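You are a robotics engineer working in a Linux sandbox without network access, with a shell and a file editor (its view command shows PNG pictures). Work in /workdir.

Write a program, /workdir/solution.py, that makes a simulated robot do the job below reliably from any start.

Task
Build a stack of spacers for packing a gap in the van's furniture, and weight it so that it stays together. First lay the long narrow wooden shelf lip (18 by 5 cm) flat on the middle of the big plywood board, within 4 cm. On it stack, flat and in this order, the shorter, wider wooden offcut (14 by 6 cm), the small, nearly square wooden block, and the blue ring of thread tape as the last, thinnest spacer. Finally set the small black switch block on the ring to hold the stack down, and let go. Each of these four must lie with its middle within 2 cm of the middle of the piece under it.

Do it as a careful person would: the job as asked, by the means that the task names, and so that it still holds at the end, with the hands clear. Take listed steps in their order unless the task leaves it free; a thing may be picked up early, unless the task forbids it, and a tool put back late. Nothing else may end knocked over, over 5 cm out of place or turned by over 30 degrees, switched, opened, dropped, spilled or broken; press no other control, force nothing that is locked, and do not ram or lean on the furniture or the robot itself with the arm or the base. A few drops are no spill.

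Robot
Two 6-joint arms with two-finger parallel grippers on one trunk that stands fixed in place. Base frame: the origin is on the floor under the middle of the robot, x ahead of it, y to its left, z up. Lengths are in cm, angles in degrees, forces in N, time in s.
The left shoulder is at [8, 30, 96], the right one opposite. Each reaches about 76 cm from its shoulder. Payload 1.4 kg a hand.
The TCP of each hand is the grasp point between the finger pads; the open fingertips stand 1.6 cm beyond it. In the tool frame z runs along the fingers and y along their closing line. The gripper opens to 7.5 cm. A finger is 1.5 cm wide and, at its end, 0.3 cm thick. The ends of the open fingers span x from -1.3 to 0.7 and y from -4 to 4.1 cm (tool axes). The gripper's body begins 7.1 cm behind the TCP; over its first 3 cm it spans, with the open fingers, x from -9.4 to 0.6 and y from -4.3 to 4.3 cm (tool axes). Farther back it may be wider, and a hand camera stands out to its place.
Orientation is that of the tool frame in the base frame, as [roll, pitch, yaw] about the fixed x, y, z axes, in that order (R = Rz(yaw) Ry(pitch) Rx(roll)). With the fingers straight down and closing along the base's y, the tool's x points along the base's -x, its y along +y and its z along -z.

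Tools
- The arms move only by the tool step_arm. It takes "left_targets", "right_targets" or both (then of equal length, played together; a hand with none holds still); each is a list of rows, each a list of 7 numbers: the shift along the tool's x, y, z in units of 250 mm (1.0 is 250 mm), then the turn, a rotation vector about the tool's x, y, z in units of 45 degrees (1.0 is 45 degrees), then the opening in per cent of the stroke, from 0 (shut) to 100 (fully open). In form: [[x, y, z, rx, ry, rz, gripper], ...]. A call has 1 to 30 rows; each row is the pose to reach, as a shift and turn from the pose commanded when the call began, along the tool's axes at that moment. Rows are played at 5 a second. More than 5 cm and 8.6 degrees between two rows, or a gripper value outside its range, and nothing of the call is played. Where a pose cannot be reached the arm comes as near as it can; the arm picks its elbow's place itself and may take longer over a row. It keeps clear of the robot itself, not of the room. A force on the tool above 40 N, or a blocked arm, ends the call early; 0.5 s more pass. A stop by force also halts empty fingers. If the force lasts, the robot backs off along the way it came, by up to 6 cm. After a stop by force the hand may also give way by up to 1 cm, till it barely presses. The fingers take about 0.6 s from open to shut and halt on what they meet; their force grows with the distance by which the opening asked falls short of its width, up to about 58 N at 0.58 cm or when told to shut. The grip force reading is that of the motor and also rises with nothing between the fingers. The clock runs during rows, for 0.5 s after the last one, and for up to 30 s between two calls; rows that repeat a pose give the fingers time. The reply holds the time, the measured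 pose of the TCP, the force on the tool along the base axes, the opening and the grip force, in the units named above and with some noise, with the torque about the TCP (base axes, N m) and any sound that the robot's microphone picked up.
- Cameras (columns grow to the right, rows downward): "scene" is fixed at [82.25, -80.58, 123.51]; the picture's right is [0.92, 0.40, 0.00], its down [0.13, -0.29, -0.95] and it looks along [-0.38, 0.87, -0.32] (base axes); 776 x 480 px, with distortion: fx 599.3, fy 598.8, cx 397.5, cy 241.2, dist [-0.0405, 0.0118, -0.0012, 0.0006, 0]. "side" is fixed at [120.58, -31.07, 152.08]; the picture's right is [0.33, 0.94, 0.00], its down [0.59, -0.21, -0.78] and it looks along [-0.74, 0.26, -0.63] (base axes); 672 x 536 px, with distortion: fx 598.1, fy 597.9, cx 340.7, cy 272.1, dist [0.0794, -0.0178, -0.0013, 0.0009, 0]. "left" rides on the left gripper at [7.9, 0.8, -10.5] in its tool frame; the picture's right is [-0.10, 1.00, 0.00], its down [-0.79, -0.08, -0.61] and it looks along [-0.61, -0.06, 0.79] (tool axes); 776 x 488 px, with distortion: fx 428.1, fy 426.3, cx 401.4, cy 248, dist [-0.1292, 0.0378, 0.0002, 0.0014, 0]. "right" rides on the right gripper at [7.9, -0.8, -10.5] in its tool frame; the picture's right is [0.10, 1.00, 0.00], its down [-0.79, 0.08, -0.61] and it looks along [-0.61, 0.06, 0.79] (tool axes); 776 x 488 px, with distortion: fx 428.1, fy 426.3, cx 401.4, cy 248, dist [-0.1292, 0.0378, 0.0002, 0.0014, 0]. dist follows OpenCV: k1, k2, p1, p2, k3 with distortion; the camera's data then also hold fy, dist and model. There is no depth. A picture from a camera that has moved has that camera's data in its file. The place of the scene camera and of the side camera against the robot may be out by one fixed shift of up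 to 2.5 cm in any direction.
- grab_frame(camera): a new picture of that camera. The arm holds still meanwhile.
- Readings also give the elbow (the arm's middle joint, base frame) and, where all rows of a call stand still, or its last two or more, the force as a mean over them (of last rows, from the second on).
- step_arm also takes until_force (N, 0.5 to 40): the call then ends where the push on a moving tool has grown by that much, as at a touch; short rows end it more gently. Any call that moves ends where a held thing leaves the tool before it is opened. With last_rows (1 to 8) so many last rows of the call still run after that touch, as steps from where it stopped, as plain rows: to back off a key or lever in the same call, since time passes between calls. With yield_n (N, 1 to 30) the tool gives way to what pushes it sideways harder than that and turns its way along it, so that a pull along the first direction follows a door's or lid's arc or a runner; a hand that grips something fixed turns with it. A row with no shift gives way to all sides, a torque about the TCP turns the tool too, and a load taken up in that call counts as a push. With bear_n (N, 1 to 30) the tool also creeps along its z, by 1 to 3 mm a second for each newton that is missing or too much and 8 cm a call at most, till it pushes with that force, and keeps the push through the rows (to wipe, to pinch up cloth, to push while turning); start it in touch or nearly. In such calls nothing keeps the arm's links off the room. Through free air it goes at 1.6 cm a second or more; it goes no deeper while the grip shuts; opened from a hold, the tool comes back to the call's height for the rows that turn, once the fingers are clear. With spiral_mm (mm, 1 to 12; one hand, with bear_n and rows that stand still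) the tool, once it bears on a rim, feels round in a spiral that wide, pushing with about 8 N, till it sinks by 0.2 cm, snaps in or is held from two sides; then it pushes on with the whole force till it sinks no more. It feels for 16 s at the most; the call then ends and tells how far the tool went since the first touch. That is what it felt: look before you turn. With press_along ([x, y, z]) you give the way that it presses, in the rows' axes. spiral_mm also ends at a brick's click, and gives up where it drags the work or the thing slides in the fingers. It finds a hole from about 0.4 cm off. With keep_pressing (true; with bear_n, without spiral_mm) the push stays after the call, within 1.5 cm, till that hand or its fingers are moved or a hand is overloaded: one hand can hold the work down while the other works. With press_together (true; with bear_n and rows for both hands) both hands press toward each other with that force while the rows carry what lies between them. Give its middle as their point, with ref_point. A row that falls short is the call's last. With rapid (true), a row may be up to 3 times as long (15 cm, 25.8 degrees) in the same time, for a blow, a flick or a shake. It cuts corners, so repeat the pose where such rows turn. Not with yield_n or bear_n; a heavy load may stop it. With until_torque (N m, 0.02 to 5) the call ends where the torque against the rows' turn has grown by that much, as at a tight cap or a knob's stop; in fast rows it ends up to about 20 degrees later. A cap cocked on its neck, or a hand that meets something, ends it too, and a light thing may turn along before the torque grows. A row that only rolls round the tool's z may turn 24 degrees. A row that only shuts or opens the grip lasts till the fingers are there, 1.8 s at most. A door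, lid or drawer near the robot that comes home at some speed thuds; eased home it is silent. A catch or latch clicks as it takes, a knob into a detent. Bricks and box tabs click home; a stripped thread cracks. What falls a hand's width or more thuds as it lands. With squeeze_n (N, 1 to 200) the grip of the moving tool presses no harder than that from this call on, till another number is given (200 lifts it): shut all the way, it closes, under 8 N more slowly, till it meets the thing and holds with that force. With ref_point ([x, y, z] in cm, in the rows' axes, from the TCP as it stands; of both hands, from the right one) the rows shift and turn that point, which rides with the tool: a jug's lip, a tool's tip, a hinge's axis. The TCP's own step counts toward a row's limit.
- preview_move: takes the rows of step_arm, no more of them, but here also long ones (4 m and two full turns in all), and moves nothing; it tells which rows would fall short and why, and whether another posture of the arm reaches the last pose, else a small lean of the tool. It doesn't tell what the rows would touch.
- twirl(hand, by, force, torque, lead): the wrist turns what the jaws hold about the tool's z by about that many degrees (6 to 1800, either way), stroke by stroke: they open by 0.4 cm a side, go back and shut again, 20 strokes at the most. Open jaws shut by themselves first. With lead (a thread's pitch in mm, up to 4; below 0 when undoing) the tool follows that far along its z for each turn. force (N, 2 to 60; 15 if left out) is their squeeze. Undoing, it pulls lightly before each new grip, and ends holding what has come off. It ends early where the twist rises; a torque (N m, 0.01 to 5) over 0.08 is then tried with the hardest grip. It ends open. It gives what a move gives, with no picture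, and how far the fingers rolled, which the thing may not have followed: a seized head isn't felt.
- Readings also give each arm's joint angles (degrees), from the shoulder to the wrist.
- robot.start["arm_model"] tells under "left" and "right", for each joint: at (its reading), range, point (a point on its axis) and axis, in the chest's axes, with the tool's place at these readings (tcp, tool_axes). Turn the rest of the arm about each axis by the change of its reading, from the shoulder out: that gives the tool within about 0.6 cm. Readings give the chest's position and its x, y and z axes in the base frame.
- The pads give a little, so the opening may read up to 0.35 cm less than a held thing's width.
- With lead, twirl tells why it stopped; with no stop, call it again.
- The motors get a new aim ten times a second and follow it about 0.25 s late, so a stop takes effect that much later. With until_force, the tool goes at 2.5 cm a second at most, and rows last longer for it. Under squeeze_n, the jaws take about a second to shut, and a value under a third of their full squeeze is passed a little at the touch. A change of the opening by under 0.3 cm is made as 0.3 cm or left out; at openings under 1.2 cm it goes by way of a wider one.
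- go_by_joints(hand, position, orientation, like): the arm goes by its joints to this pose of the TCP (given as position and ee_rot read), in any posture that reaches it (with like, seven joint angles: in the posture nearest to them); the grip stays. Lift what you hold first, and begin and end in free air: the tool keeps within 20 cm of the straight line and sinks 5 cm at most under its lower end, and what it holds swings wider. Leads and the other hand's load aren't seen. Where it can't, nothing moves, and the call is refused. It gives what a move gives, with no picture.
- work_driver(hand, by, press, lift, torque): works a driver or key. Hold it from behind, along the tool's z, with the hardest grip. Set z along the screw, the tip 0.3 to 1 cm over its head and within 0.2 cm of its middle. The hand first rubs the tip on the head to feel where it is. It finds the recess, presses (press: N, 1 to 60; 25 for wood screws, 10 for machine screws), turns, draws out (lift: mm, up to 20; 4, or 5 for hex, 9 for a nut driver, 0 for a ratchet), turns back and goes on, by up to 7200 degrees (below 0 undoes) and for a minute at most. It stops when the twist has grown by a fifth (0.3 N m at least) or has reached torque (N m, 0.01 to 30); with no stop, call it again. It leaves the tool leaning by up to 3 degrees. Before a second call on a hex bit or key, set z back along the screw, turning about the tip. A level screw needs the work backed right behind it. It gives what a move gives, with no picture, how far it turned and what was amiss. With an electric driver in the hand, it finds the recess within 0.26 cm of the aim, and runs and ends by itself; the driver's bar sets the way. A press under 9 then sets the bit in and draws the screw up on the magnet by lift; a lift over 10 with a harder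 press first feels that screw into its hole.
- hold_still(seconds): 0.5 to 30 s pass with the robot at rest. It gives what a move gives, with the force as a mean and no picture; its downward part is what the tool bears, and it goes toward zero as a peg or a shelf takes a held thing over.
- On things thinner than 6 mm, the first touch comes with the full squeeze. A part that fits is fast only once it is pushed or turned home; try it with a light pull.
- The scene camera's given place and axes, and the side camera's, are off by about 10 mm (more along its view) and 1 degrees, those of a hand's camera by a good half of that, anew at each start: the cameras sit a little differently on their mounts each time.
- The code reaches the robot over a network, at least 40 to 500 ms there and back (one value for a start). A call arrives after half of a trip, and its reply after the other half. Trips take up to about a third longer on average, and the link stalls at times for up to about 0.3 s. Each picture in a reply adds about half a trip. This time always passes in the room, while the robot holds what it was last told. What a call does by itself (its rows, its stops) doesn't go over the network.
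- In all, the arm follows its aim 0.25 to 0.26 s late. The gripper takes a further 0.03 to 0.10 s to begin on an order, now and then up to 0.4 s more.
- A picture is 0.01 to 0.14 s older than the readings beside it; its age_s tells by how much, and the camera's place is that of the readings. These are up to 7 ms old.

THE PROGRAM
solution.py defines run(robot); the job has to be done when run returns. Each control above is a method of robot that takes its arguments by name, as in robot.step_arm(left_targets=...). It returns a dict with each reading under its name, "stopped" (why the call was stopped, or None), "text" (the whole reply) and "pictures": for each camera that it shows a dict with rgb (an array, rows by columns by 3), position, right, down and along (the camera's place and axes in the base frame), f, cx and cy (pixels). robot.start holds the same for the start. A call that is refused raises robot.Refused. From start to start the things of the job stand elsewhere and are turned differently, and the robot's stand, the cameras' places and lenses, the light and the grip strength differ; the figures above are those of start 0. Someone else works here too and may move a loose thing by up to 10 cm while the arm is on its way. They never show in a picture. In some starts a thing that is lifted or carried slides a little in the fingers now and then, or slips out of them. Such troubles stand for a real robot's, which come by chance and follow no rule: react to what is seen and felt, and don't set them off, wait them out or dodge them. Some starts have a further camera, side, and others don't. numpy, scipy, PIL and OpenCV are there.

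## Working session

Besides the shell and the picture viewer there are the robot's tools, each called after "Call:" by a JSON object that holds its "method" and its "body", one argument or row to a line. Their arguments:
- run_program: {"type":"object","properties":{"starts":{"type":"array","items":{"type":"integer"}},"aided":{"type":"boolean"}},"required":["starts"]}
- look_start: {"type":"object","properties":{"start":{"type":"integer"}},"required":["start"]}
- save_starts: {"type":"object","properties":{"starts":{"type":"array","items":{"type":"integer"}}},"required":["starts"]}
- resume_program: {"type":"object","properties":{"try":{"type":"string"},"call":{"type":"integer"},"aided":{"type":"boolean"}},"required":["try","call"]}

Start 0 reads:
time: 0.0
left_position: [39.73, 30.32, 88.94]
left_ee_rot: [179.6, 0.2, -179.9]
left_ft_force: [0.4, -0.3, 0.1]
left_wrist_torque: [0.03, -0.02, -0.03]
left_opening: 7.49
left_grip_force: 0.1
left_joint angles: [-0.3, 26.4, 0.0, 92.8, 60.7, 90.4, -0.2]
left_elbow: [19.69, 30.1, 119.69]
right_position: [39.66, -30.07, 88.67]
right_ee_rot: [179.5, -0.2, -180.0]
right_ft_force: [-1.0, 0.1, -0.1]
right_wrist_torque: [0.02, 0.03, -0.04]
right_opening: 7.49
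right_grip_force: 0.0
right_joint angles: [-0.3, 26.7, 0.0, 92.8, 60.6, 89.5, -0.3]
right_elbow: [19.89, -30.09, 119.58]
chest position: [-0.01, 0.02, 96.01]
chest axes: [[1.0, 0.0, 0.0], [0.0, 1.0, 0.0], [0.0, 0.0, 1.0]]
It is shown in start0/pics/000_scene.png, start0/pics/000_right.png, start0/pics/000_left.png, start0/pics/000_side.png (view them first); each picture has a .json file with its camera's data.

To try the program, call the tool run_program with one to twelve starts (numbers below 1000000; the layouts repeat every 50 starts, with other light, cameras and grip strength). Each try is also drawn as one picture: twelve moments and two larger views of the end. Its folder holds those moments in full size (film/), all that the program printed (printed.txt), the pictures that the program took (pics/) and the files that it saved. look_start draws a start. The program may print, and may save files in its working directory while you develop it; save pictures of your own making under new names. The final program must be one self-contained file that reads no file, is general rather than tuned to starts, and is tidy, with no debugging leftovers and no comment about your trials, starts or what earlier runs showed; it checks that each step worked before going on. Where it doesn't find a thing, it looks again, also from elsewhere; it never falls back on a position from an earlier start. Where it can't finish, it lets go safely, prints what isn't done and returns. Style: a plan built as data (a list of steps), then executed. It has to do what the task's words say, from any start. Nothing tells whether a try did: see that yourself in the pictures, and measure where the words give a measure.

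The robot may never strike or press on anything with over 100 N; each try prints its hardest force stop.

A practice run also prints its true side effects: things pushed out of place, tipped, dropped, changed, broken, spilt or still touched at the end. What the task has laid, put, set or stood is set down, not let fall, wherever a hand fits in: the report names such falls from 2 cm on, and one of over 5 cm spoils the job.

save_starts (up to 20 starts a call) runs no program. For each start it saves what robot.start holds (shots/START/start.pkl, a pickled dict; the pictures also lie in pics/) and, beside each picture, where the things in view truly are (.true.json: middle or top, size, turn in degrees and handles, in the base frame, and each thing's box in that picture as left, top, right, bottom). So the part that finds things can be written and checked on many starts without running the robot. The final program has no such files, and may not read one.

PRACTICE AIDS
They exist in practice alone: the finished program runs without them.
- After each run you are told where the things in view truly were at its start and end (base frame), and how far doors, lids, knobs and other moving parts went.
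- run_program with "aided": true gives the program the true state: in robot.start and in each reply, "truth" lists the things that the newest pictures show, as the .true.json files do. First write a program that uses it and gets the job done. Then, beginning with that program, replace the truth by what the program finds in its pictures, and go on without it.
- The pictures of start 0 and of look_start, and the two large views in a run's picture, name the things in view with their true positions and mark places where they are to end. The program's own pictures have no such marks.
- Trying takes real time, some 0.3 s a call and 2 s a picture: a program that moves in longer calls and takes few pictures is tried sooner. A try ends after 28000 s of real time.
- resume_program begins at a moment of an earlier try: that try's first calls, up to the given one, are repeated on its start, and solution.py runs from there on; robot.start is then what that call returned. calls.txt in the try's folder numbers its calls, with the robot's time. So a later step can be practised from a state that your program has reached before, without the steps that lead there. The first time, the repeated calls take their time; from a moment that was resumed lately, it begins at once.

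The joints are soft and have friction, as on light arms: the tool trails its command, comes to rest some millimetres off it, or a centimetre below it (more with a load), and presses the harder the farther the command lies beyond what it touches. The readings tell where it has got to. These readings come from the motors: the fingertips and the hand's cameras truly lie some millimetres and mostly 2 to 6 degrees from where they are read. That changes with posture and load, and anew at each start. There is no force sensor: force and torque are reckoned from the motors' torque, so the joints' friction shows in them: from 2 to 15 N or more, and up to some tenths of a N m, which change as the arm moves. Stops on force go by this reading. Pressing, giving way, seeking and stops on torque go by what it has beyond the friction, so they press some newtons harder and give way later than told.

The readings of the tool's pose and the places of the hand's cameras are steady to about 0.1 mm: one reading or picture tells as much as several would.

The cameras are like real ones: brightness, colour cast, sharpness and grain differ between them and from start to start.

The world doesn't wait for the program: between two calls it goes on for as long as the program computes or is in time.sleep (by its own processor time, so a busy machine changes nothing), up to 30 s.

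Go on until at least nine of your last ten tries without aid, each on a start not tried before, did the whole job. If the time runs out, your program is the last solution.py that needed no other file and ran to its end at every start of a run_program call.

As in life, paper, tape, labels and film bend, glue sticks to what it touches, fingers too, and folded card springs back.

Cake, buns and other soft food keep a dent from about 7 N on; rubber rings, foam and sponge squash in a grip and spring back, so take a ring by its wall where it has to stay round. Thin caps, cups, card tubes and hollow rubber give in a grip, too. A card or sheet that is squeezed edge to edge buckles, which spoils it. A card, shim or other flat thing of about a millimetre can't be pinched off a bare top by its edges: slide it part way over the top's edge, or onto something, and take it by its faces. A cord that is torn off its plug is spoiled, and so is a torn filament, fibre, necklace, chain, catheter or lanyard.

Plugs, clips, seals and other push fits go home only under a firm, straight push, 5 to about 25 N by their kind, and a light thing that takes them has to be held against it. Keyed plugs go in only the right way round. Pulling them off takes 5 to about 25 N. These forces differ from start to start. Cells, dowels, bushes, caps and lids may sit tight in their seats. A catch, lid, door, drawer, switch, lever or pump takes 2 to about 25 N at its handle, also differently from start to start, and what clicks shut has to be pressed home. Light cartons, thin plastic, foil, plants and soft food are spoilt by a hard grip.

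```bash
cd /workdir; ls -laR . | head -50; cat start0/pics/*.json; nproc; free -g; python3 -c "import cv2, numpy, scipy, sys; print(cv2.__version__, numpy.__version__, scipy.__version__, sys.version)"
```

```text
.:
total 16
drwxr-xr-x  4 agent agent 4096 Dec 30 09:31 .
drwxr-xr-x 22 root  root  4096 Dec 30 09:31 ..
drwxr-xr-x  2 agent agent 4096 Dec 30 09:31 pics
drwxr-xr-x  3 agent agent 4096 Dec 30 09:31 start0

./pics:
total 8
drwxr-xr-x 2 agent agent 4096 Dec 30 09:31 .
drwxr-xr-x 4 agent agent 4096 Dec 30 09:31 ..

./start0:
total 12
drwxr-xr-x 3 agent agent 4096 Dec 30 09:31 .
drwxr-xr-x 4 agent agent 4096 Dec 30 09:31 ..
drwxr-xr-x 2 agent agent 4096 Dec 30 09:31 pics

./start0/pics:
total 2072
drwxr-xr-x 2 agent agent   4096 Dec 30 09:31 .
drwxr-xr-x 3 agent agent   4096 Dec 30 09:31 ..
-rw-r--r-- 1 agent agent    273 Jan  1  1970 000_left.json
-rw-r--r-- 1 agent agent 537132 Jan  1  1970 000_left.png
-rw-r--r-- 1 agent agent    272 Jan  1  1970 000_right.json
-rw-r--r-- 1 agent agent 435266 Jan  1  1970 000_right.png
-rw-r--r-- 1 agent agent    274 Jan  1  1970 000_scene.json
-rw-r--r-- 1 agent agent 582071 Jan  1  1970 000_scene.png
-rw-r--r-- 1 agent agent    273 Jan  1  1970 000_side.json
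-rw-r--r-- 1 agent agent 529951 Jan  1  1970 000_side.png
{"position": [31.79, 31.03, 99.41], "right": [0.0955, 0.9954, 0.0083], "down": [0.7843, -0.0804, 0.6151], "along": [0.613, -0.0523, -0.7884], "f": 428.1, "cx": 401.4, "cy": 248.0, "fy": 426.3, "dist": [-0.1292, 0.0378, 0.0002, 0.0014, 0], "model": "radial", "age_s": 0.046}{"position": [31.71, -30.96, 99.27], "right": [-0.0986, 0.995, 0.0088], "down": [0.788, 0.0727, 0.6113], "along": [0.6078, 0.0673, -0.7913], "f": 428.1, "cx": 401.4, "cy": 248.0, "fy": 426.3, "dist": [-0.1292, 0.0378, 0.0002, 0.0014, 0], "model": "radial", "age_s": 0.047}{"position": [82.25, -80.58, 123.51], "right": [0.9158, 0.4016, 0.0], "down": [0.1266, -0.2887, -0.949], "along": [-0.3811, 0.8691, -0.3153], "f": 599.3, "cx": 397.5, "cy": 241.2, "fy": 598.8, "dist": [-0.0405, 0.0118, -0.0012, 0.0006, 0], "model": "radial", "age_s": 0.035}{"position": [120.58, -31.07, 152.08], "right": [0.33, 0.944, 0.0], "down": [0.5906, -0.2065, -0.7801], "along": [-0.7364, 0.2575, -0.6256], "f": 598.1, "cx": 340.7, "cy": 272.1, "fy": 597.9, "dist": [0.0794, -0.0178, -0.0013, 0.0009, 0], "model": "radial", "age_s": 0.039}2
               total        used        free      shared  buff/cache   available
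Mem:               3           0           3           0           0           3
Swap:              0           0           0
4.12.0 2.3.5 1.16.1 3.13.15 (main, Aug  5 2026, 12:25:43) [GCC 15.3.0]
```

View /workdir/start0/pics/000_scene.png

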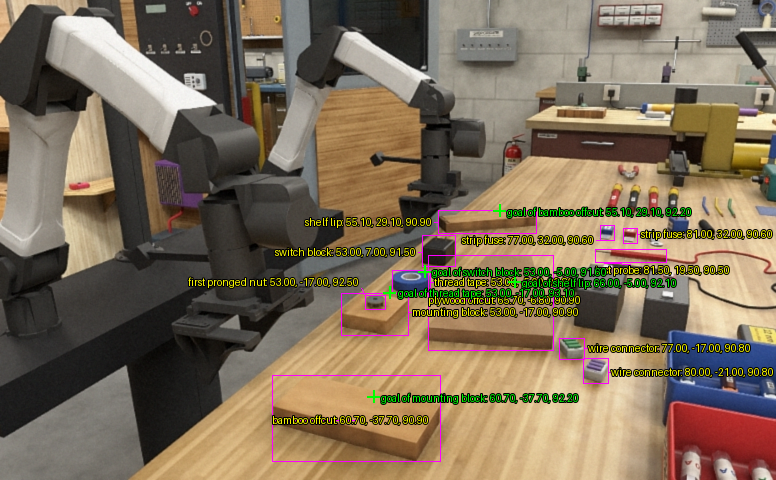

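View /workdir/start0/pics/000_side.png

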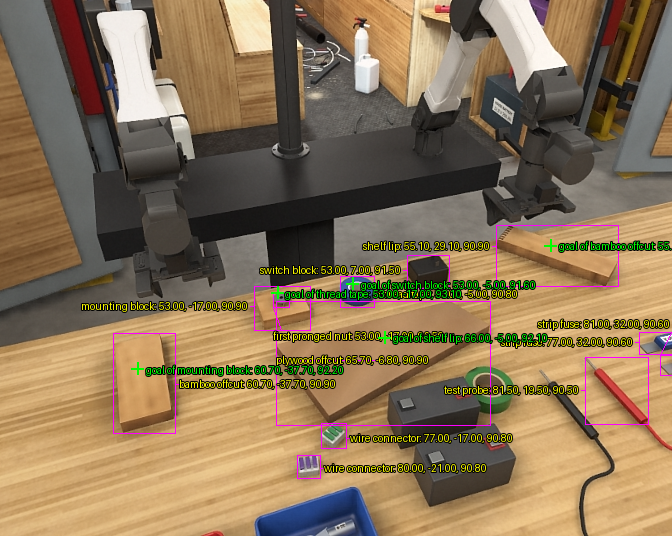

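View /workdir/start0/pics/000_left.png

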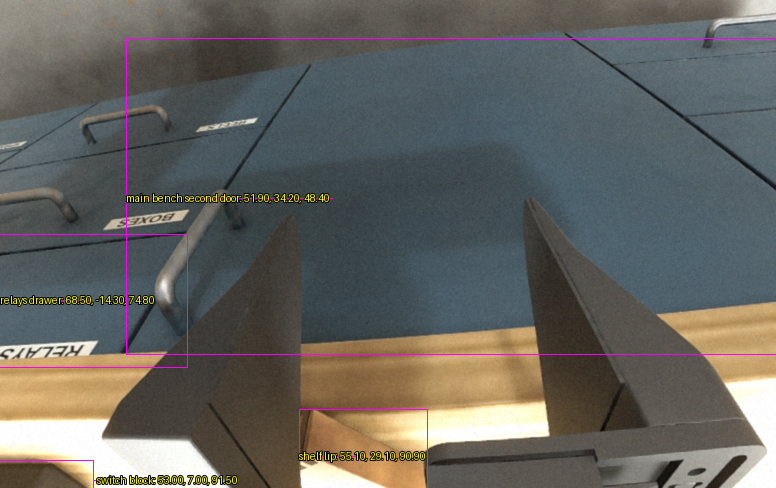

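View /workdir/start0/pics/000_right.png

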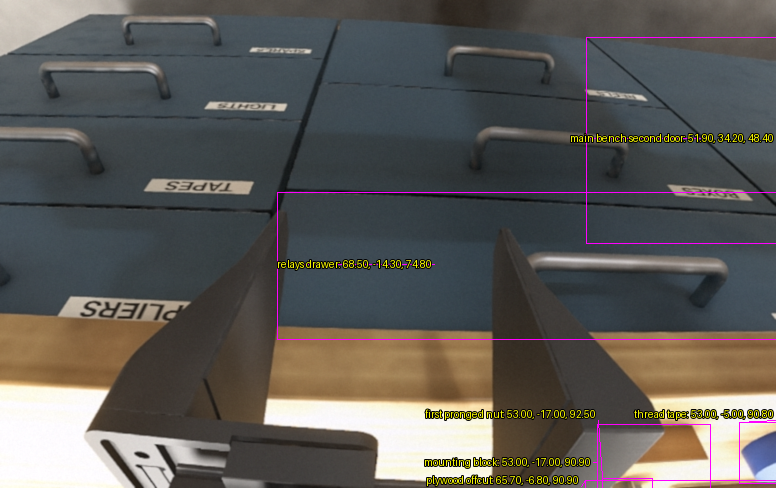

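Call:
{"method": "save_starts", "body": {
  "starts": [0,1,2,3,4,5,6,7,8,9,10,11,12,13,14,15,16,17,18,19]
}}

```text
shots/0: start.pkl, pics/000_scene.true.json, pics/000_right.true.json, pics/000_left.true.json, pics/000_side.true.json
shots/1: start.pkl, pics/000_scene.true.json, pics/000_right.true.json, pics/000_left.true.json, pics/000_side.true.json
shots/2: start.pkl, pics/000_scene.true.json, pics/000_right.true.json, pics/000_left.true.json, pics/000_side.true.json
shots/3: start.pkl, pics/000_scene.true.json, pics/000_right.true.json, pics/000_left.true.json, pics/000_side.true.json
shots/4: start.pkl, pics/000_scene.true.json, pics/000_right.true.json, pics/000_left.true.json, pics/000_side.true.json
shots/5: start.pkl, pics/000_scene.true.json, pics/000_right.true.json, pics/000_left.true.json, pics/000_side.true.json
shots/6: start.pkl, pics/000_scene.true.json, pics/000_right.true.json, pics/000_left.true.json, pics/000_side.true.json
shots/7: start.pkl, pics/000_scene.true.json, pics/000_right.true.json, pics/000_left.true.json, pics/000_side.true.json
shots/8: start.pkl, pics/000_scene.true.json, pics/000_right.true.json, pics/000_left.true.json, pics/000_side.true.json
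shots/9: start.pkl, pics/000_scene.true.json, pics/000_right.true.json, pics/000_left.true.json, pics/000_side.true.json
shots/10: start.pkl, pics/000_scene.true.json, pics/000_right.true.json, pics/000_left.true.json, pics/000_side.true.json
shots/11: start.pkl, pics/000_scene.true.json, pics/000_right.true.json, pics/000_left.true.json, pics/000_side.true.json
shots/12: start.pkl, pics/000_scene.true.json, pics/000_right.true.json, pics/000_left.true.json, pics/000_side.true.json
shots/13: start.pkl, pics/000_scene.true.json, pics/000_right.true.json, pics/000_left.true.json, pics/000_side.true.json
shots/14: start.pkl, pics/000_scene.true.json, pics/000_right.true.json, pics/000_left.true.json, pics/000_side.true.json
shots/15: start.pkl, pics/000_scene.true.json, pics/000_right.true.json, pics/000_left.true.json, pics/000_side.true.json
shots/16: start.pkl, pics/000_scene.true.json, pics/000_right.true.json, pics/000_left.true.json, pics/000_side.true.json
shots/17: start.pkl, pics/000_scene.true.json, pics/000_right.true.json, pics/000_left.true.json, pics/000_side.true.json
shots/18: start.pkl, pics/000_scene.true.json, pics/000_right.true.json, pics/000_left.true.json, pics/000_side.true.json
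shots/19: start.pkl, pics/000_scene.true.json, pics/000_right.true.json, pics/000_left.true.json, pics/000_side.true.json
```

Call:
{"method": "save_starts", "body": {
  "starts": [20,21,22,23,24,25,26,27,28,29,30,31,32,33,34,35,36,37,38,39]
}}

```text
shots/20: start.pkl, pics/000_scene.true.json, pics/000_right.true.json, pics/000_left.true.json, pics/000_side.true.json
shots/21: start.pkl, pics/000_scene.true.json, pics/000_right.true.json, pics/000_left.true.json, pics/000_side.true.json
shots/22: start.pkl, pics/000_scene.true.json, pics/000_right.true.json, pics/000_left.true.json, pics/000_side.true.json
shots/23: start.pkl, pics/000_scene.true.json, pics/000_right.true.json, pics/000_left.true.json, pics/000_side.true.json
shots/24: start.pkl, pics/000_scene.true.json, pics/000_right.true.json, pics/000_left.true.json, pics/000_side.true.json
shots/25: start.pkl, pics/000_scene.true.json, pics/000_right.true.json, pics/000_left.true.json, pics/000_side.true.json
shots/26: start.pkl, pics/000_scene.true.json, pics/000_right.true.json, pics/000_left.true.json, pics/000_side.true.json
shots/27: start.pkl, pics/000_scene.true.json, pics/000_right.true.json, pics/000_left.true.json, pics/000_side.true.json
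shots/28: start.pkl, pics/000_scene.true.json, pics/000_right.true.json, pics/000_left.true.json, pics/000_side.true.json
shots/29: start.pkl, pics/000_scene.true.json, pics/000_right.true.json, pics/000_left.true.json, pics/000_side.true.json
shots/30: start.pkl, pics/000_scene.true.json, pics/000_right.true.json, pics/000_left.true.json, pics/000_side.true.json
shots/31: start.pkl, pics/000_scene.true.json, pics/000_right.true.json, pics/000_left.true.json, pics/000_side.true.json
shots/32: start.pkl, pics/000_scene.true.json, pics/000_right.true.json, pics/000_left.true.json, pics/000_side.true.json
shots/33: start.pkl, pics/000_scene.true.json, pics/000_right.true.json, pics/000_left.true.json, pics/000_side.true.json
shots/34: start.pkl, pics/000_scene.true.json, pics/000_right.true.json, pics/000_left.true.json, pics/000_side.true.json
shots/35: start.pkl, pics/000_scene.true.json, pics/000_right.true.json, pics/000_left.true.json, pics/000_side.true.json
shots/36: start.pkl, pics/000_scene.true.json, pics/000_right.true.json, pics/000_left.true.json, pics/000_side.true.json
shots/37: start.pkl, pics/000_scene.true.json, pics/000_right.true.json, pics/000_left.true.json, pics/000_side.true.json
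shots/38: start.pkl, pics/000_scene.true.json, pics/000_right.true.json, pics/000_left.true.json, pics/000_side.true.json
shots/39: start.pkl, pics/000_scene.true.json, pics/000_right.true.json, pics/000_left.true.json, pics/000_side.true.json
```

```bash
cd /workdir; ls -R shots/0; cat shots/0/pics/000_scene.true.json; echo; cat shots/0/pics/000_side.true.json; python3 -c "
import pickle
d=pickle.load(open('shots/0/start.pkl','rb'))
for k,v in d.items():
    if k=='pictures':
        for c,p in v.items():
            print(c,{kk:(vv if kk!='rgb' else vv.shape) for kk,vv in p.items()})
    else: print(k,':',v)
"
```

```text
shots/0:
pics
start.pkl

shots/0/pics:
000_left.json
000_left.png
000_left.true.json
000_right.json
000_right.png
000_right.true.json
000_scene.json
000_scene.png
000_scene.true.json
000_side.json
000_side.png
000_side.true.json
{"time_s": 0.0, "things": [{"name": "shelf lip", "centre": [55.1, 29.1, 90.9], "size": [18.0, 5.0, 1.9], "yaw": -144.0, "tilt": 0, "foot_top_z": [90.0, 91.9], "box": [438, 210, 536, 233]}, {"name": "plywood offcut", "centre": [65.7, -6.8, 90.9], "size": [24.6, 27.2, 1.8], "yaw": 42.0, "tilt": 0, "foot_top_z": [90.0, 91.8], "box": [428, 255, 553, 350]}, {"name": "bamboo offcut", "centre": [60.7, -37.7, 90.9], "size": [14.0, 6.0, 1.9], "yaw": 180.0, "tilt": 0, "foot_top_z": [90.0, 91.9], "box": [272, 375, 440, 461]}, {"name": "mounting block", "centre": [53.0, -17.0, 90.9], "size": [7.0, 6.0, 1.9], "yaw": 90.0, "tilt": 0, "foot_top_z": [90.0, 91.9], "box": [341, 293, 408, 335]}, {"name": "thread tape", "centre": [53.0, -5.0, 90.8], "size": [5.4, 5.4, 1.5], "yaw": 90.0, "tilt": 0, "foot_top_z": [90.0, 91.5], "box": [392, 270, 430, 293]}, {"name": "switch block", "centre": [53.0, 7.0, 91.5], "size": [5.5, 4.0, 3.0], "yaw": 90.0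, "tilt": 0, "foot_top_z": [90.0, 93.0], "box": [422, 235, 455, 266]}, {"name": "first pronged nut", "centre": [53.0, -17.0, 92.5], "moves": "slides", "axis": [0.0, 0.0, -1.0], "now": 0.0, "shut_open": [0.0, 0.8], "box": [365, 295, 385, 309]}, {"name": "relays drawer", "centre": [68.5, -14.3, 74.8], "handles": [[47.4, -14.2, 80.5]], "moves": "slides", "axis": [-1.0, 0.0, 0.0], "now": 0.0, "shut_open": [0.0, 36.8]}, {"name": "strip fuse", "centre": [77.0, 32.0, 90.6], "size": [7.5, 2.0, 1.2], "yaw": -93.0, "tilt": 0, "foot_top_z": [90.0, 91.2], "box": [600, 225, 614, 240]}, {"name": "wire connector", "centre": [77.0, -17.0, 90.8], "size": [2.4, 2.0, 1.5], "yaw": -60.0, "tilt": 0, "foot_top_z": [90.0, 91.5], "box": [559, 338, 584, 359]}, {"name": "wire connector", "centre": [80.0, -21.0, 90.8], "size": [2.4, 2.0, 1.5], "yaw": -100.0, "tilt": 0, "foot_top_z": [90.0, 91.5], "box": [583, 358, 608, 383]}, {"name": "strip fuse", "centre": [81.0, 32.0, 90.6], "size": [7.5, 2.0, 1.2], "yaw": -93.0, "tilt": 0, "foot_top_z": [90.0, 91.2], "box": [623, 228, 637, 243]}, {"name": "main bench second door", "centre": [51.9, 34.2, 48.4], "handles": [[47.4, 14.0, 75.0]], "moves": "turns", "axis": [0.0, 0.0, -1.0], "pivot": [51.0, 58.3, 11.0], "now": 0.0, "shut_open": [0.0, 105.0]}, {"name": "test probe", "centre": [81.5, 19.5, 90.5], "size": [11.0, 1.2, 1.0], "yaw": 180.0, "tilt": 0, "foot_top_z": [90.0, 91.0], "box": [595, 249, 666, 262]}]}
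{"time_s": 0.0, "things": [{"name": "shelf lip", "centre": [55.1, 29.1, 90.9], "size": [18.0, 5.0, 1.9], "yaw": -144.0, "tilt": 0, "foot_top_z": [90.0, 91.9], "box": [496, 225, 618, 286]}, {"name": "plywood offcut", "centre": [65.7, -6.8, 90.9], "size": [24.6, 27.2, 1.8], "yaw": 42.0, "tilt": 0, "foot_top_z": [90.0, 91.8], "box": [276, 301, 490, 425]}, {"name": "bamboo offcut", "centre": [60.7, -37.7, 90.9], "size": [14.0, 6.0, 1.9], "yaw": 180.0, "tilt": 0, "foot_top_z": [90.0, 91.9], "box": [113, 333, 175, 433]}, {"name": "mounting block", "centre": [53.0, -17.0, 90.9], "size": [7.0, 6.0, 1.9], "yaw": 90.0, "tilt": 0, "foot_top_z": [90.0, 91.9], "box": [254, 286, 310, 330]}, {"name": "thread tape", "centre": [53.0, -5.0, 90.8], "size": [5.4, 5.4, 1.5], "yaw": 90.0, "tilt": 0, "foot_top_z": [90.0, 91.5], "box": [340, 276, 374, 307]}, {"name": "switch block", "centre": [53.0, 7.0, 91.5], "size": [5.5, 4.0, 3.0], "yaw": 90.0, "tilt": 0, "foot_top_z": [90.0, 93.0], "box": [407, 255, 449, 288]}, {"name": "first pronged nut", "centre": [53.0, -17.0, 92.5], "moves": "slides", "axis": [0.0, 0.0, -1.0], "now": 0.0, "shut_open": [0.0, 0.8], "box": [273, 292, 289, 307]}, {"name": "relays drawer", "centre": [68.5, -14.3, 74.8], "handles": [[47.4, -14.2, 80.5]], "moves": "slides", "axis": [-1.0, 0.0, 0.0], "now": 0.0, "shut_open": [0.0, 36.8]}, {"name": "strip fuse", "centre": [77.0, 32.0, 90.6], "size": [7.5, 2.0, 1.2], "yaw": -93.0, "tilt": 0, "foot_top_z": [90.0, 91.2], "box": [639, 332, 686, 354]}, {"name": "wire connector", "centre": [77.0, -17.0, 90.8], "size": [2.4, 2.0, 1.5], "yaw": -60.0, "tilt": 0, "foot_top_z": [90.0, 91.5], "box": [321, 423, 346, 448]}, {"name": "wire connector", "centre": [80.0, -21.0, 90.8], "size": [2.4, 2.0, 1.5], "yaw": -100.0, "tilt": 0, "foot_top_z":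 [90.0, 91.5], "box": [297, 455, 320, 478]}, {"name": "strip fuse", "centre": [81.0, 32.0, 90.6], "size": [7.5, 2.0, 1.2], "yaw": -93.0, "tilt": 0, "foot_top_z": [90.0, 91.2], "box": [660, 355, 686, 375]}, {"name": "main bench second door", "centre": [51.9, 34.2, 48.4], "handles": [[47.4, 14.0, 75.0]], "moves": "turns", "axis": [0.0, 0.0, -1.0], "pivot": [51.0, 58.3, 11.0], "now": 0.0, "shut_open": [0.0, 105.0]}, {"name": "test probe", "centre": [81.5, 19.5, 90.5], "size": [11.0, 1.2, 1.0], "yaw": 180.0, "tilt": 0, "foot_top_z": [90.0, 91.0], "box": [585, 357, 648, 424]}]}stopped : None
text : time: 0.0
left_position: [39.73, 30.32, 88.94]
left_ee_rot: [179.6, 0.2, -179.9]
left_ft_force: [0.4, -0.3, 0.1]
left_wrist_torque: [0.03, -0.02, -0.03]
left_opening: 7.49
left_grip_force: 0.1
left_joint angles: [-0.3, 26.4, 0.0, 92.8, 60.7, 90.4, -0.2]
left_elbow: [19.69, 30.1, 119.69]
right_position: [39.66, -30.07, 88.67]
right_ee_rot: [179.5, -0.2, -180.0]
right_ft_force: [-1.0, 0.1, -0.1]
right_wrist_torque: [0.02, 0.03, -0.04]
right_opening: 7.49
right_grip_force: 0.0
right_joint angles: [-0.3, 26.7, 0.0, 92.8, 60.6, 89.5, -0.3]
right_elbow: [19.89, -30.09, 119.58]
chest position: [-0.01, 0.02, 96.01]
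chest axes: [[1.0, 0.0, 0.0], [0.0, 1.0, 0.0], [0.0, 0.0, 1.0]]
time : 0.0
left_position : [39.73, 30.32, 88.94]
left_ee_rot : [179.6, 0.2, -179.9]
left_ft_force : [0.4, -0.3, 0.1]
left_wrist_torque : [0.03, -0.02, -0.03]
left_opening : 7.49
left_grip_force : 0.1
left_joint angles : [-0.3, 26.4, 0.0, 92.8, 60.7, 90.4, -0.2]
left_elbow : [19.69, 30.1, 119.69]
right_position : [39.66, -30.07, 88.67]
right_ee_rot : [179.5, -0.2, -180.0]
right_ft_force : [-1.0, 0.1, -0.1]
right_wrist_torque : [0.02, 0.03, -0.04]
right_opening : 7.49
right_grip_force : 0.0
right_joint angles : [-0.3, 26.7, 0.0, 92.8, 60.6, 89.5, -0.3]
right_elbow : [19.89, -30.09, 119.58]
chest position : [-0.01, 0.02, 96.01]
chest axes : [[1.0, 0.0, 0.0], [0.0, 1.0, 0.0], [0.0, 0.0, 1.0]]
scene {'position': array([ 82.25, -80.58, 123.51]), 'right': array([0.9158, 0.4016, 0.    ]), 'down': array([ 0.1266, -0.2887, -0.949 ]), 'along': array([-0.3811,  0.8691, -0.3153]), 'f': 599.3, 'cx': 397.5, 'cy': 241.2, 'fy': 598.8, 'dist': array([-0.0405,  0.0118, -0.0012,  0.0006,  0.    ]), 'model': 'radial', 'age_s': 0.035, 'rgb': (480, 776, 3)}
right {'position': array([ 31.71, -30.96,  99.27]), 'right': array([-0.0986,  0.995 ,  0.0088]), 'down': array([0.788 , 0.0727, 0.6113]), 'along': array([ 0.6078,  0.0673, -0.7913]), 'f': 428.1, 'cx': 401.4, 'cy': 248.0, 'fy': 426.3, 'dist': array([-0.1292,  0.0378,  0.0002,  0.0014,  0.    ]), 'model': 'radial', 'age_s': 0.047, 'rgb': (488, 776, 3)}
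left {'position': array([31.79, 31.03, 99.41]), 'right': array([0.0955, 0.9954, 0.0083]), 'down': array([ 0.7843, -0.0804,  0.6151]), 'along': array([ 0.613 , -0.0523, -0.7884]), 'f': 428.1, 'cx': 401.4, 'cy': 248.0, 'fy': 426.3, 'dist': array([-0.1292,  0.0378,  0.0002,  0.0014,  0.    ]), 'model': 'radial', 'age_s': 0.046, 'rgb': (488, 776, 3)}
side {'position': array([120.58, -31.07, 152.08]), 'right': array([0.33 , 0.944, 0.   ]), 'down': array([ 0.5906, -0.2065, -0.7801]), 'along': array([-0.7364,  0.2575, -0.6256]), 'f': 598.1, 'cx': 340.7, 'cy': 272.1, 'fy': 597.9, 'dist': array([ 0.0794, -0.0178, -0.0013,  0.0009,  0.    ]), 'model': 'radial', 'age_s': 0.039, 'rgb': (536, 672, 3)}
arm_model : {'left': {'at': [-0.29, 26.37, 0.0, 92.75, 60.68, 90.42, -0.2], 'range': [[-148.0, 173.0], [-88.0, 118.0], [0.0, 0.0], [2.0, 175.0], [-88.0, 88.0], [2.0, 178.0], [-118.0, 118.0]], 'point': [[6.0, 30.0, -4.09], [8.0, 30.01, 0.0], [8.0, 30.01, 0.0], [19.73, 30.07, 23.65], [44.05, 30.19, 16.97], [48.02, 30.21, 9.58], [44.09, 30.22, 6.04]], 'axis': [[0.0, 0.0, -1.0], [-0.0051, 1.0, 0.0], [0.0, 0.0, 0.0], [-0.0051, 1.0, 0.0], [-0.0051, 1.0, 0.0], [1.0, 0.0051, 0.0033], [-0.0033, -0.0073, 1.0]], 'slides': [False, False, False, False, False, False, False], 'tcp': [39.73, 30.31, -7.07], 'tool_axes': [[-1.0, -0.0015, -0.0033], [-0.0015, 1.0, 0.0073], [0.0033, 0.0073, -1.0]]}, 'right': {'at': [-0.28, 26.74, 0.0, 92.84, 60.6, 89.54, -0.32], 'range': [[-148.0, 173.0], [-88.0, 118.0], [0.0, 0.0], [2.0, 175.0], [-88.0, 88.0], [2.0, 178.0], [-118.0, 118.0]], 'point': [[6.0, -30.0, -4.09], [8.0, -30.01, 0.0], [8.0, -30.01, 0.0], [19.88, -30.06, 23.58], [44.15, -30.18, 16.7], [48.08, -30.2, 9.29], [44.12, -30.16, 5.77]], 'axis': [[0.0, 0.0, 1.0], [0.0049, 1.0, 0.0], [0.0, 0.0, 0.0], [0.0049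, 1.0, 0.0], [0.0049, 1.0, 0.0], [-1.0, 0.0049, 0.0031], [-0.003, 0.0081, -1.0]], 'slides': [False, False, False, False, False, False, False], 'tcp': [39.68, -30.05, -7.32], 'tool_axes': [[-1.0, -0.0007, 0.003], [-0.0007, 1.0, 0.0081], [-0.003, 0.0081, -1.0]]}}
```

```bash
cd /workdir; python3 - <<'E'
import pickle,json,glob
import numpy as np
for s in range(40):
    d=pickle.load(open(f'shots/{s}/start.pkl','rb'))
    T={}
    for f in glob.glob(f'shots/{s}/pics/*.true.json'):
        for t in json.load(open(f))['things']:
            T[t['name']]=t
    out=f"{s:2d} {list(d['pictures'].keys())} "
    print(out, d['left_position'], d['right_position'], d['chest position'], np.round(d['pictures']['scene']['position'],0), np.round(d['pictures']['side']['position'],0) if 'side' in d['pictures'] else None)
    o=''
    for n in ['plywood offcut','shelf lip','bamboo offcut','mounting block','thread tape','switch block']:
        t=T.get(n)
        o+=f"   {n[:5]} {t['centre']} {t['yaw']:.0f}" if t else f'  {n} NONE'
    print(o)
E
```

```text
 0 ['scene', 'right', 'left', 'side']  [39.73, 30.32, 88.94] [39.66, -30.07, 88.67] [-0.01, 0.02, 96.01] [ 82. -81. 124.] [121. -31. 152.]
   plywo [65.7, -6.8, 90.9] 42   shelf [55.1, 29.1, 90.9] -144   bambo [60.7, -37.7, 90.9] 180   mount [53.0, -17.0, 90.9] 90   threa [53.0, -5.0, 90.8] 90   switc [53.0, 7.0, 91.5] 90
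 1 ['scene', 'right', 'left', 'side']  [30.73, 30.25, 88.51] [30.59, -30.17, 88.46] [0.02, -0.01, 96.01] [120.  33. 134.] [ 49.  55. 165.]
   plywo [60.7, -1.8, 90.9] 42   shelf [57.5, 25.7, 90.9] 38   bambo [54.2, -30.3, 90.9] 180   mount [48.0, -12.0, 90.9] 90   threa [48.0, 0.0, 90.8] 90   switc [48.0, 12.0, 91.5] 90
 2 ['scene', 'right', 'left', 'side']  [33.0, 53.32, 89.17] [30.51, -30.19, 88.48] [0.01, -0.01, 96.0] [ 92. -66. 126.] [ 34. -55. 169.]
   plywo [55.7, -1.8, 90.9] 42   shelf [44.2, 35.7, 90.9] -163   bambo [45.5, -32.0, 90.9] 180   mount [43.0, -12.0, 90.9] 90   threa [43.0, 0.0, 90.8] 90   switc [43.0, 12.0, 91.5] 90
 3 ['scene', 'right', 'left', 'side']  [30.66, 30.2, 88.49] [30.73, -29.75, 88.46] [-0.01, -0.0, 95.99] [119.  43. 118.] [ 94. -58. 145.]
   plywo [60.7, -1.8, 90.9] 42   shelf [52.8, 26.1, 90.9] 45   bambo [53.8, -33.3, 90.9] 180   mount [48.0, -12.0, 90.9] 90   threa [48.0, 0.0, 90.8] 90   switc [48.0, 12.0, 91.5] 90
 4 ['scene', 'right', 'left', 'side']  [30.66, 30.01, 88.44] [30.71, -29.99, 88.41] [-0.0, 0.0, 96.0] [ 69.  75. 135.] [ 95.  26. 171.]
   plywo [60.7, -1.8, 90.9] 42   shelf [58.7, 33.4, 90.9] -10   bambo [54.7, -34.7, 90.9] 180   mount [48.0, -12.0, 90.9] 90   threa [48.0, 0.0, 90.8] 90   switc [48.0, 12.0, 91.5] 90
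 5 ['scene', 'right', 'left', 'side']  [30.77, 30.04, 88.49] [30.72, -30.0, 88.43] [-0.01, 0.01, 96.02] [ 68. -78. 122.] [ 92. -33. 168.]
   plywo [60.7, -1.8, 90.9] 42   shelf [52.0, 31.8, 90.9] -10   bambo [56.7, -32.0, 90.9] 180   mount [48.0, -12.0, 90.9] 90   threa [48.0, 0.0, 90.8] 90   switc [48.0, 12.0, 91.5] 90
 6 ['scene', 'right', 'left', 'side']  [30.79, 55.54, 88.78] [39.81, -30.08, 88.46] [-0.0, 0.0, 96.01] [ 66. 104. 121.] [113.  71. 151.]
   plywo [65.7, 3.2, 90.9] 42   shelf [65.2, 40.3, 90.9] 69   bambo [61.5, -27.9, 90.9] 180   mount [53.0, -7.0, 90.9] 90   threa [53.0, 5.0, 90.8] 90   switc [53.0, 17.0, 91.5] 90
 7 ['scene', 'right', 'left', 'side']  [39.73, 29.89, 88.51] [39.68, -30.18, 88.45] [-0.01, 0.0, 95.99] [120. -42. 133.] [105.   4. 173.]
   plywo [65.7, -1.8, 90.9] 42   shelf [64.3, 31.8, 90.9] 76   bambo [62.7, -28.6, 90.9] 180   mount [53.0, -12.0, 90.9] 90   threa [53.0, 0.0, 90.8] 90   switc [53.0, 12.0, 91.5] 90
 8 ['scene', 'right', 'left', 'side']  [39.68, 30.28, 88.48] [39.71, -29.96, 88.42] [-0.01, 0.01, 96.01] [101. -64. 131.] [123.   0. 151.]
   plywo [65.7, -6.8, 90.9] 42   shelf [53.4, 23.4, 90.9] 47   bambo [54.9, -31.5, 90.9] 180   mount [53.0, -17.0, 90.9] 90   threa [53.0, -5.0, 90.8] 90   switc [53.0, 7.0, 91.5] 90
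 9 ['scene', 'right', 'left', 'side']  [30.71, 30.0, 88.24] [30.3, -29.99, 88.43] [0.01, -0.01, 96.0] [ 91. -70. 120.] [  9.  46. 160.]
   plywo [60.7, -1.8, 90.9] 42   shelf [53.6, 31.7, 90.9] 167   bambo [51.8, -30.9, 90.9] 180   mount [48.0, -12.0, 90.9] 90   threa [48.0, 0.0, 90.8] 90   switc [48.0, 12.0, 91.5] 90
10 ['scene', 'right', 'left', 'side']  [39.78, 30.12, 88.51] [39.52, -30.03, 88.42] [0.01, -0.01, 96.01] [115. -44. 138.] [ 20. -52. 155.]
   plywo [65.7, 3.2, 90.9] 42   shelf [64.4, 32.1, 90.9] -41   bambo [63.4, -21.4, 90.9] 180   mount [53.0, -7.0, 90.9] 90   threa [53.0, 5.0, 90.8] 90   switc [53.0, 17.0, 91.5] 90
11 ['scene', 'right', 'left', 'side']  [30.57, 30.05, 88.43] [30.28, -29.97, 88.45] [-0.02, 0.01, 96.0] [118. -44. 130.] [ 97.  80. 180.]
   plywo [60.7, -1.8, 90.9] 42   shelf [56.9, 29.8, 90.9] -86   bambo [55.9, -36.0, 90.9] 180   mount [48.0, -12.0, 90.9] 90   threa [48.0, 0.0, 90.8] 90   switc [48.0, 12.0, 91.5] 90
12 ['scene', 'right', 'left', 'side']  [30.55, 56.06, 88.87] [39.78, -30.28, 88.45] [-0.02, -0.01, 96.0] [ 86. -69. 139.] [ 16.  53. 179.]
   plywo [65.7, 3.2, 90.9] 42   shelf [52.1, 38.6, 90.9] 127   bambo [61.8, -22.0, 90.9] 180   mount [53.0, -7.0, 90.9] 90   threa [53.0, 5.0, 90.8] 90   switc [53.0, 17.0, 91.5] 90
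13 ['scene', 'right', 'left', 'side']  [30.52, 29.88, 88.41] [30.21, -30.28, 88.45] [-0.0, 0.01, 96.01] [134. -11. 120.] [103.  -7. 172.]
   plywo [60.7, -1.8, 90.9] 42   shelf [57.8, 31.2, 90.9] -107   bambo [55.4, -24.4, 90.9] 180   mount [48.0, -12.0, 90.9] 90   threa [48.0, 0.0, 90.8] 90   switc [48.0, 12.0, 91.5] 90
14 ['scene', 'right', 'left', 'side']  [30.51, 55.75, 88.84] [30.82, -30.05, 88.48] [-0.0, -0.01, 96.0] [125.  64. 125.] [ 60.  85. 162.]
   plywo [60.7, 3.2, 90.9] 42   shelf [51.7, 34.8, 90.9] 50   bambo [52.8, -24.5, 90.9] 180   mount [48.0, -7.0, 90.9] 90   threa [48.0, 5.0, 90.8] 90   switc [48.0, 17.0, 91.5] 90
15 ['scene', 'right', 'left', 'side']  [32.53, 53.86, 88.73] [30.67, -30.25, 88.43] [0.01, -0.01, 96.02] [ 67. -75. 120.] [ 81.  76. 154.]
   plywo [55.7, -1.8, 90.9] 42   shelf [54.3, 34.9, 90.9] -68   bambo [53.7, -29.2, 90.9] 180   mount [43.0, -12.0, 90.9] 90   threa [43.0, 0.0, 90.8] 90   switc [43.0, 12.0, 91.5] 90
16 ['scene', 'right', 'left', 'side']  [30.56, 30.07, 88.5] [30.77, -30.02, 88.41] [-0.0, 0.0, 95.98] [103. -57. 118.] [ 94.  54. 144.]
   plywo [55.7, -6.8, 90.9] 42   shelf [52.9, 26.9, 90.9] -69   bambo [46.7, -32.9, 90.9] 180   mount [43.0, -17.0, 90.9] 90   threa [43.0, -5.0, 90.8] 90   switc [43.0, 7.0, 91.5] 90
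17 ['scene', 'right', 'left', 'side']  [30.29, 30.02, 89.11] [30.6, -29.82, 88.44] [0.02, -0.01, 96.02] [ 48.  87. 134.] [141.  33. 181.]
   plywo [60.7, -1.8, 90.9] 42   shelf [56.4, 32.7, 90.9] -85   bambo [51.0, -26.1, 90.9] 180   mount [48.0, -12.0, 90.9] 90   threa [48.0, 0.0, 90.8] 90   switc [48.0, 12.0, 91.5] 90
18 ['scene', 'right', 'left', 'side']  [32.03, 54.25, 88.75] [30.64, -30.19, 88.45] [0.02, 0.0, 96.0] [137.  31. 130.] [ 99. -50. 151.]
   plywo [60.7, -1.8, 90.9] 42   shelf [52.6, 36.6, 90.9] -180   bambo [50.6, -25.2, 90.9] 180   mount [48.0, -12.0, 90.9] 90   threa [48.0, 0.0, 90.8] 90   switc [48.0, 12.0, 91.5] 90
19 ['scene', 'right', 'left', 'side']  [30.6, 30.21, 88.45] [30.67, -30.03, 88.41] [-0.0, 0.0, 95.99] [128.  18. 128.] [ 88.  29. 173.]
   plywo [60.7, -1.8, 90.9] 42   shelf [52.7, 24.9, 90.9] -163   bambo [53.0, -31.3, 90.9] 180   mount [48.0, -12.0, 90.9] 90   threa [48.0, 0.0, 90.8] 90   switc [48.0, 12.0, 91.5] 90
20 ['scene', 'right', 'left', 'side']  [39.88, 30.02, 88.65] [39.7, -30.29, 88.43] [0.01, -0.01, 95.99] [106.  66. 125.] [ 20.  51. 163.]
   plywo [65.7, -1.8, 90.9] 42   shelf [63.8, 29.1, 90.9] -76   bambo [60.0, -28.2, 90.9] 180   mount [53.0, -12.0, 90.9] 90   threa [53.0, 0.0, 90.8] 90   switc [53.0, 12.0, 91.5] 90
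21 ['scene', 'right', 'left', 'side']  [30.21, 30.19, 88.86] [30.83, -30.01, 88.46] [0.0, 0.01, 96.0] [123.  -7. 133.] [ 90.  47. 161.]
   plywo [55.7, 3.2, 90.9] 42   shelf [49.1, 34.3, 90.9] -160   bambo [46.7, -21.2, 90.9] 180   mount [43.0, -7.0, 90.9] 90   threa [43.0, 5.0, 90.8] 90   switc [43.0, 17.0, 91.5] 90
22 ['scene', 'right', 'left', 'side']  [30.62, 29.75, 88.56] [30.71, -29.98, 88.47] [0.0, 0.0, 96.01] [113. -56. 128.] [100.  39. 158.]
   plywo [60.7, -6.8, 90.9] 42   shelf [53.9, 22.2, 90.9] 27   bambo [51.7, -35.4, 90.9] 180   mount [48.0, -17.0, 90.9] 90   threa [48.0, -5.0, 90.8] 90   switc [48.0, 7.0, 91.5] 90
23 ['scene', 'right', 'left', 'side']  [30.72, 29.98, 88.53] [30.72, -29.78, 88.47] [0.02, 0.01, 96.01] [128. -18. 127.] [ 38. -47. 170.]
   plywo [60.7, -1.8, 90.9] 42   shelf [50.4, 27.1, 90.9] -136   bambo [51.1, -29.4, 90.9] 180   mount [48.0, -12.0, 90.9] 90   threa [48.0, 0.0, 90.8] 90   switc [48.0, 12.0, 91.5] 90
24 ['scene', 'right', 'left', 'side']  [32.84, 53.48, 88.65] [30.68, -30.21, 88.48] [-0.01, 0.0, 96.0] [123.  59. 132.] [ 57.  81. 162.]
   plywo [60.7, -1.8, 90.9] 42   shelf [52.9, 33.7, 90.9] 60   bambo [55.3, -31.6, 90.9] 180   mount [48.0, -12.0, 90.9] 90   threa [48.0, 0.0, 90.8] 90   switc [48.0, 12.0, 91.5] 90
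25 ['scene', 'right', 'left', 'side']  [30.57, 30.05, 88.48] [30.24, -30.06, 88.45] [-0.01, 0.01, 96.0] [ 65. -78. 127.] [ 19. -35. 174.]
   plywo [60.7, -1.8, 90.9] 42   shelf [61.3, 32.5, 90.9] -58   bambo [56.5, -33.8, 90.9] 180   mount [48.0, -12.0, 90.9] 90   threa [48.0, 0.0, 90.8] 90   switc [48.0, 12.0, 91.5] 90
26 ['scene', 'right', 'left', 'side']  [39.89, 30.08, 89.31] [39.83, -30.06, 88.49] [-0.01, -0.0, 96.01] [128. -28. 131.] [ 74. -52. 163.]
   plywo [65.7, 3.2, 90.9] 42   shelf [64.9, 32.1, 90.9] 126   bambo [60.8, -25.4, 90.9] 180   mount [53.0, -7.0, 90.9] 90   threa [53.0, 5.0, 90.8] 90   switc [53.0, 17.0, 91.5] 90
27 ['scene', 'right', 'left', 'side']  [30.64, 30.08, 88.39] [30.81, -29.97, 88.37] [-0.01, -0.0, 96.01] [ 87. -67. 131.] [114. -11. 149.]
   plywo [55.7, -1.8, 90.9] 42   shelf [47.7, 27.6, 90.9] 31   bambo [48.1, -32.8, 90.9] 180   mount [43.0, -12.0, 90.9] 90   threa [43.0, 0.0, 90.8] 90   switc [43.0, 12.0, 91.5] 90
28 ['scene', 'right', 'left', 'side']  [30.64, 29.92, 88.44] [30.64, -30.14, 88.45] [0.0, -0.02, 95.99] [109. -49. 137.] [ 41.  69. 160.]
   plywo [60.7, -1.8, 90.9] 42   shelf [61.0, 31.8, 90.9] -92   bambo [52.4, -28.9, 90.9] 180   mount [48.0, -12.0, 90.9] 90   threa [48.0, 0.0, 90.8] 90   switc [48.0, 12.0, 91.5] 90
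29 ['scene', 'right', 'left', 'side']  [39.64, 30.28, 88.63] [39.92, -30.08, 88.49] [0.0, -0.02, 96.01] [132.  10. 132.] [114. -70. 180.]
   plywo [65.7, -6.8, 90.9] 42   shelf [61.7, 22.0, 90.9] 162   bambo [56.4, -31.8, 90.9] 180   mount [53.0, -17.0, 90.9] 90   threa [53.0, -5.0, 90.8] 90   switc [53.0, 7.0, 91.5] 90
30 ['scene', 'right', 'left', 'side']  [30.53, 30.0, 88.51] [30.71, -30.23, 88.48] [0.01, -0.0, 96.0] [101.  65. 120.] [ 89.  36. 169.]
   plywo [55.7, -6.8, 90.9] 42   shelf [48.2, 30.8, 90.9] 78   bambo [48.3, -30.3, 90.9] 180   mount [43.0, -17.0, 90.9] 90   threa [43.0, -5.0, 90.8] 90   switc [43.0, 7.0, 91.5] 90
31 ['scene', 'right', 'left', 'side']  [30.43, 30.22, 88.45] [30.66, -30.1, 88.47] [0.0, 0.01, 95.99] [135.  -1. 125.] [ 48.  65. 167.]
   plywo [60.7, -1.8, 90.9] 42   shelf [56.8, 36.9, 90.9] -62   bambo [54.4, -33.6, 90.9] 180   mount [48.0, -12.0, 90.9] 90   threa [48.0, 0.0, 90.8] 90   switc [48.0, 12.0, 91.5] 90
32 ['scene', 'right', 'left', 'side']  [30.65, 30.23, 88.44] [30.41, -30.11, 88.46] [0.01, -0.01, 96.01] [114. -55. 120.] [ 88.  51. 157.]
   plywo [60.7, -6.8, 90.9] 42   shelf [50.9, 23.0, 90.9] 72   bambo [50.0, -33.9, 90.9] 180   mount [48.0, -17.0, 90.9] 90   threa [48.0, -5.0, 90.8] 90   switc [48.0, 7.0, 91.5] 90
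33 ['scene', 'right', 'left', 'side']  [30.73, 30.22, 88.5] [30.64, -30.23, 88.44] [0.01, 0.01, 95.99] [ 90.  71. 132.] [  7.  71. 191.]
   plywo [60.7, -6.8, 90.9] 42   shelf [54.4, 31.2, 90.9] 39   bambo [55.3, -30.9, 90.9] 180   mount [48.0, -17.0, 90.9] 90   threa [48.0, -5.0, 90.8] 90   switc [48.0, 7.0, 91.5] 90
34 ['scene', 'right', 'left', 'side']  [30.55, 30.06, 88.4] [30.29, -30.13, 88.43] [-0.0, 0.02, 96.0] [119.  24. 139.] [ 32.  59. 165.]
   plywo [55.7, -1.8, 90.9] 42   shelf [53.1, 30.0, 90.9] 39   bambo [44.8, -26.7, 90.9] 180   mount [43.0, -12.0, 90.9] 90   threa [43.0, 0.0, 90.8] 90   switc [43.0, 12.0, 91.5] 90
35 ['scene', 'right', 'left', 'side']  [39.7, 29.77, 88.55] [39.62, -30.08, 88.42] [0.01, -0.02, 96.0] [120. -57. 129.] [120.  18. 157.]
   plywo [65.7, -6.8, 90.9] 42   shelf [53.2, 24.3, 90.9] -35   bambo [59.1, -40.6, 90.9] 180   mount [53.0, -17.0, 90.9] 90   threa [53.0, -5.0, 90.8] 90   switc [53.0, 7.0, 91.5] 90
36 ['scene', 'right', 'left', 'side']  [31.21, 55.17, 88.68] [39.78, -30.31, 88.45] [-0.01, 0.01, 95.99] [123.  76. 120.] [ 66.  92. 152.]
   plywo [65.7, 3.2, 90.9] 42   shelf [54.6, 32.8, 90.9] -2   bambo [56.6, -28.1, 90.9] 180   mount [53.0, -7.0, 90.9] 90   threa [53.0, 5.0, 90.8] 90   switc [53.0, 17.0, 91.5] 90
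37 ['scene', 'right', 'left', 'side']  [30.27, 30.0, 88.82] [30.63, -30.23, 88.46] [0.01, 0.01, 96.01] [114. -47. 129.] [ 85.  50. 170.]
   plywo [60.7, 3.2, 90.9] 42   shelf [59.1, 33.3, 90.9] -141   bambo [51.5, -26.1, 90.9] 180   mount [48.0, -7.0, 90.9] 90   threa [48.0, 5.0, 90.8] 90   switc [48.0, 17.0, 91.5] 90
38 ['scene', 'right', 'left', 'side']  [30.6, 29.96, 88.59] [30.65, -30.02, 88.45] [0.0, 0.01, 95.98] [118. -43. 126.] [106.  25. 167.]
   plywo [60.7, 3.2, 90.9] 42   shelf [56.0, 34.1, 90.9] -64   bambo [58.8, -30.1, 90.9] 180   mount [48.0, -7.0, 90.9] 90   threa [48.0, 5.0, 90.8] 90   switc [48.0, 17.0, 91.5] 90
39 ['scene', 'right', 'left', 'side']  [30.57, 29.8, 88.49] [30.7, -30.23, 88.48] [-0.01, -0.01, 96.0] [ 99. -61. 136.] [ 45.  64. 151.]
   plywo [55.7, -6.8, 90.9] 42   shelf [52.8, 27.6, 90.9] -2   bambo [44.7, -37.5, 90.9] 180   mount [43.0, -17.0, 90.9] 90   threa [43.0, -5.0, 90.8] 90   switc [43.0, 7.0, 91.5] 90
```

```bash
cd /workdir; mkdir -p v; cat > mont.py <<'E'
import cv2, numpy as np, sys
def mont(ims, cols, w=None):
    if w: ims=[cv2.resize(i,(w,int(i.shape[0]*w/i.shape[1])),interpolation=cv2.INTER_AREA) for i in ims]
    H=max(i.shape[0] for i in ims); W=max(i.shape[1] for i in ims)
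    rows=(len(ims)+cols-1)//cols
    o=np.zeros((rows*H,cols*W,3),np.uint8)
    for k,i in enumerate(ims):
        r,c=divmod(k,cols); o[r*H:r*H+i.shape[0],c*W:c*W+i.shape[1]]=i
    return o
if __name__=='__main__':
    out=sys.argv[1]; cols=int(sys.argv[2]); w=int(sys.argv[3])
    ims=[]
    for f in sys.argv[4:]:
        i=cv2.imread(f); cv2.putText(i,f[-32:],(5,18),0,0.6,(0,255,255),2); ims.append(i)
    cv2.imwrite(out,mont(ims,cols,w or None))
E
python3 mont.py v/a.png 2 0 shots/{0,1,2,3}/pics/000_scene.png;python3 mont.py v/b.png 2 0 shots/{0,1,2,4}/pics/000_side.png
```

```text
(no output)
```

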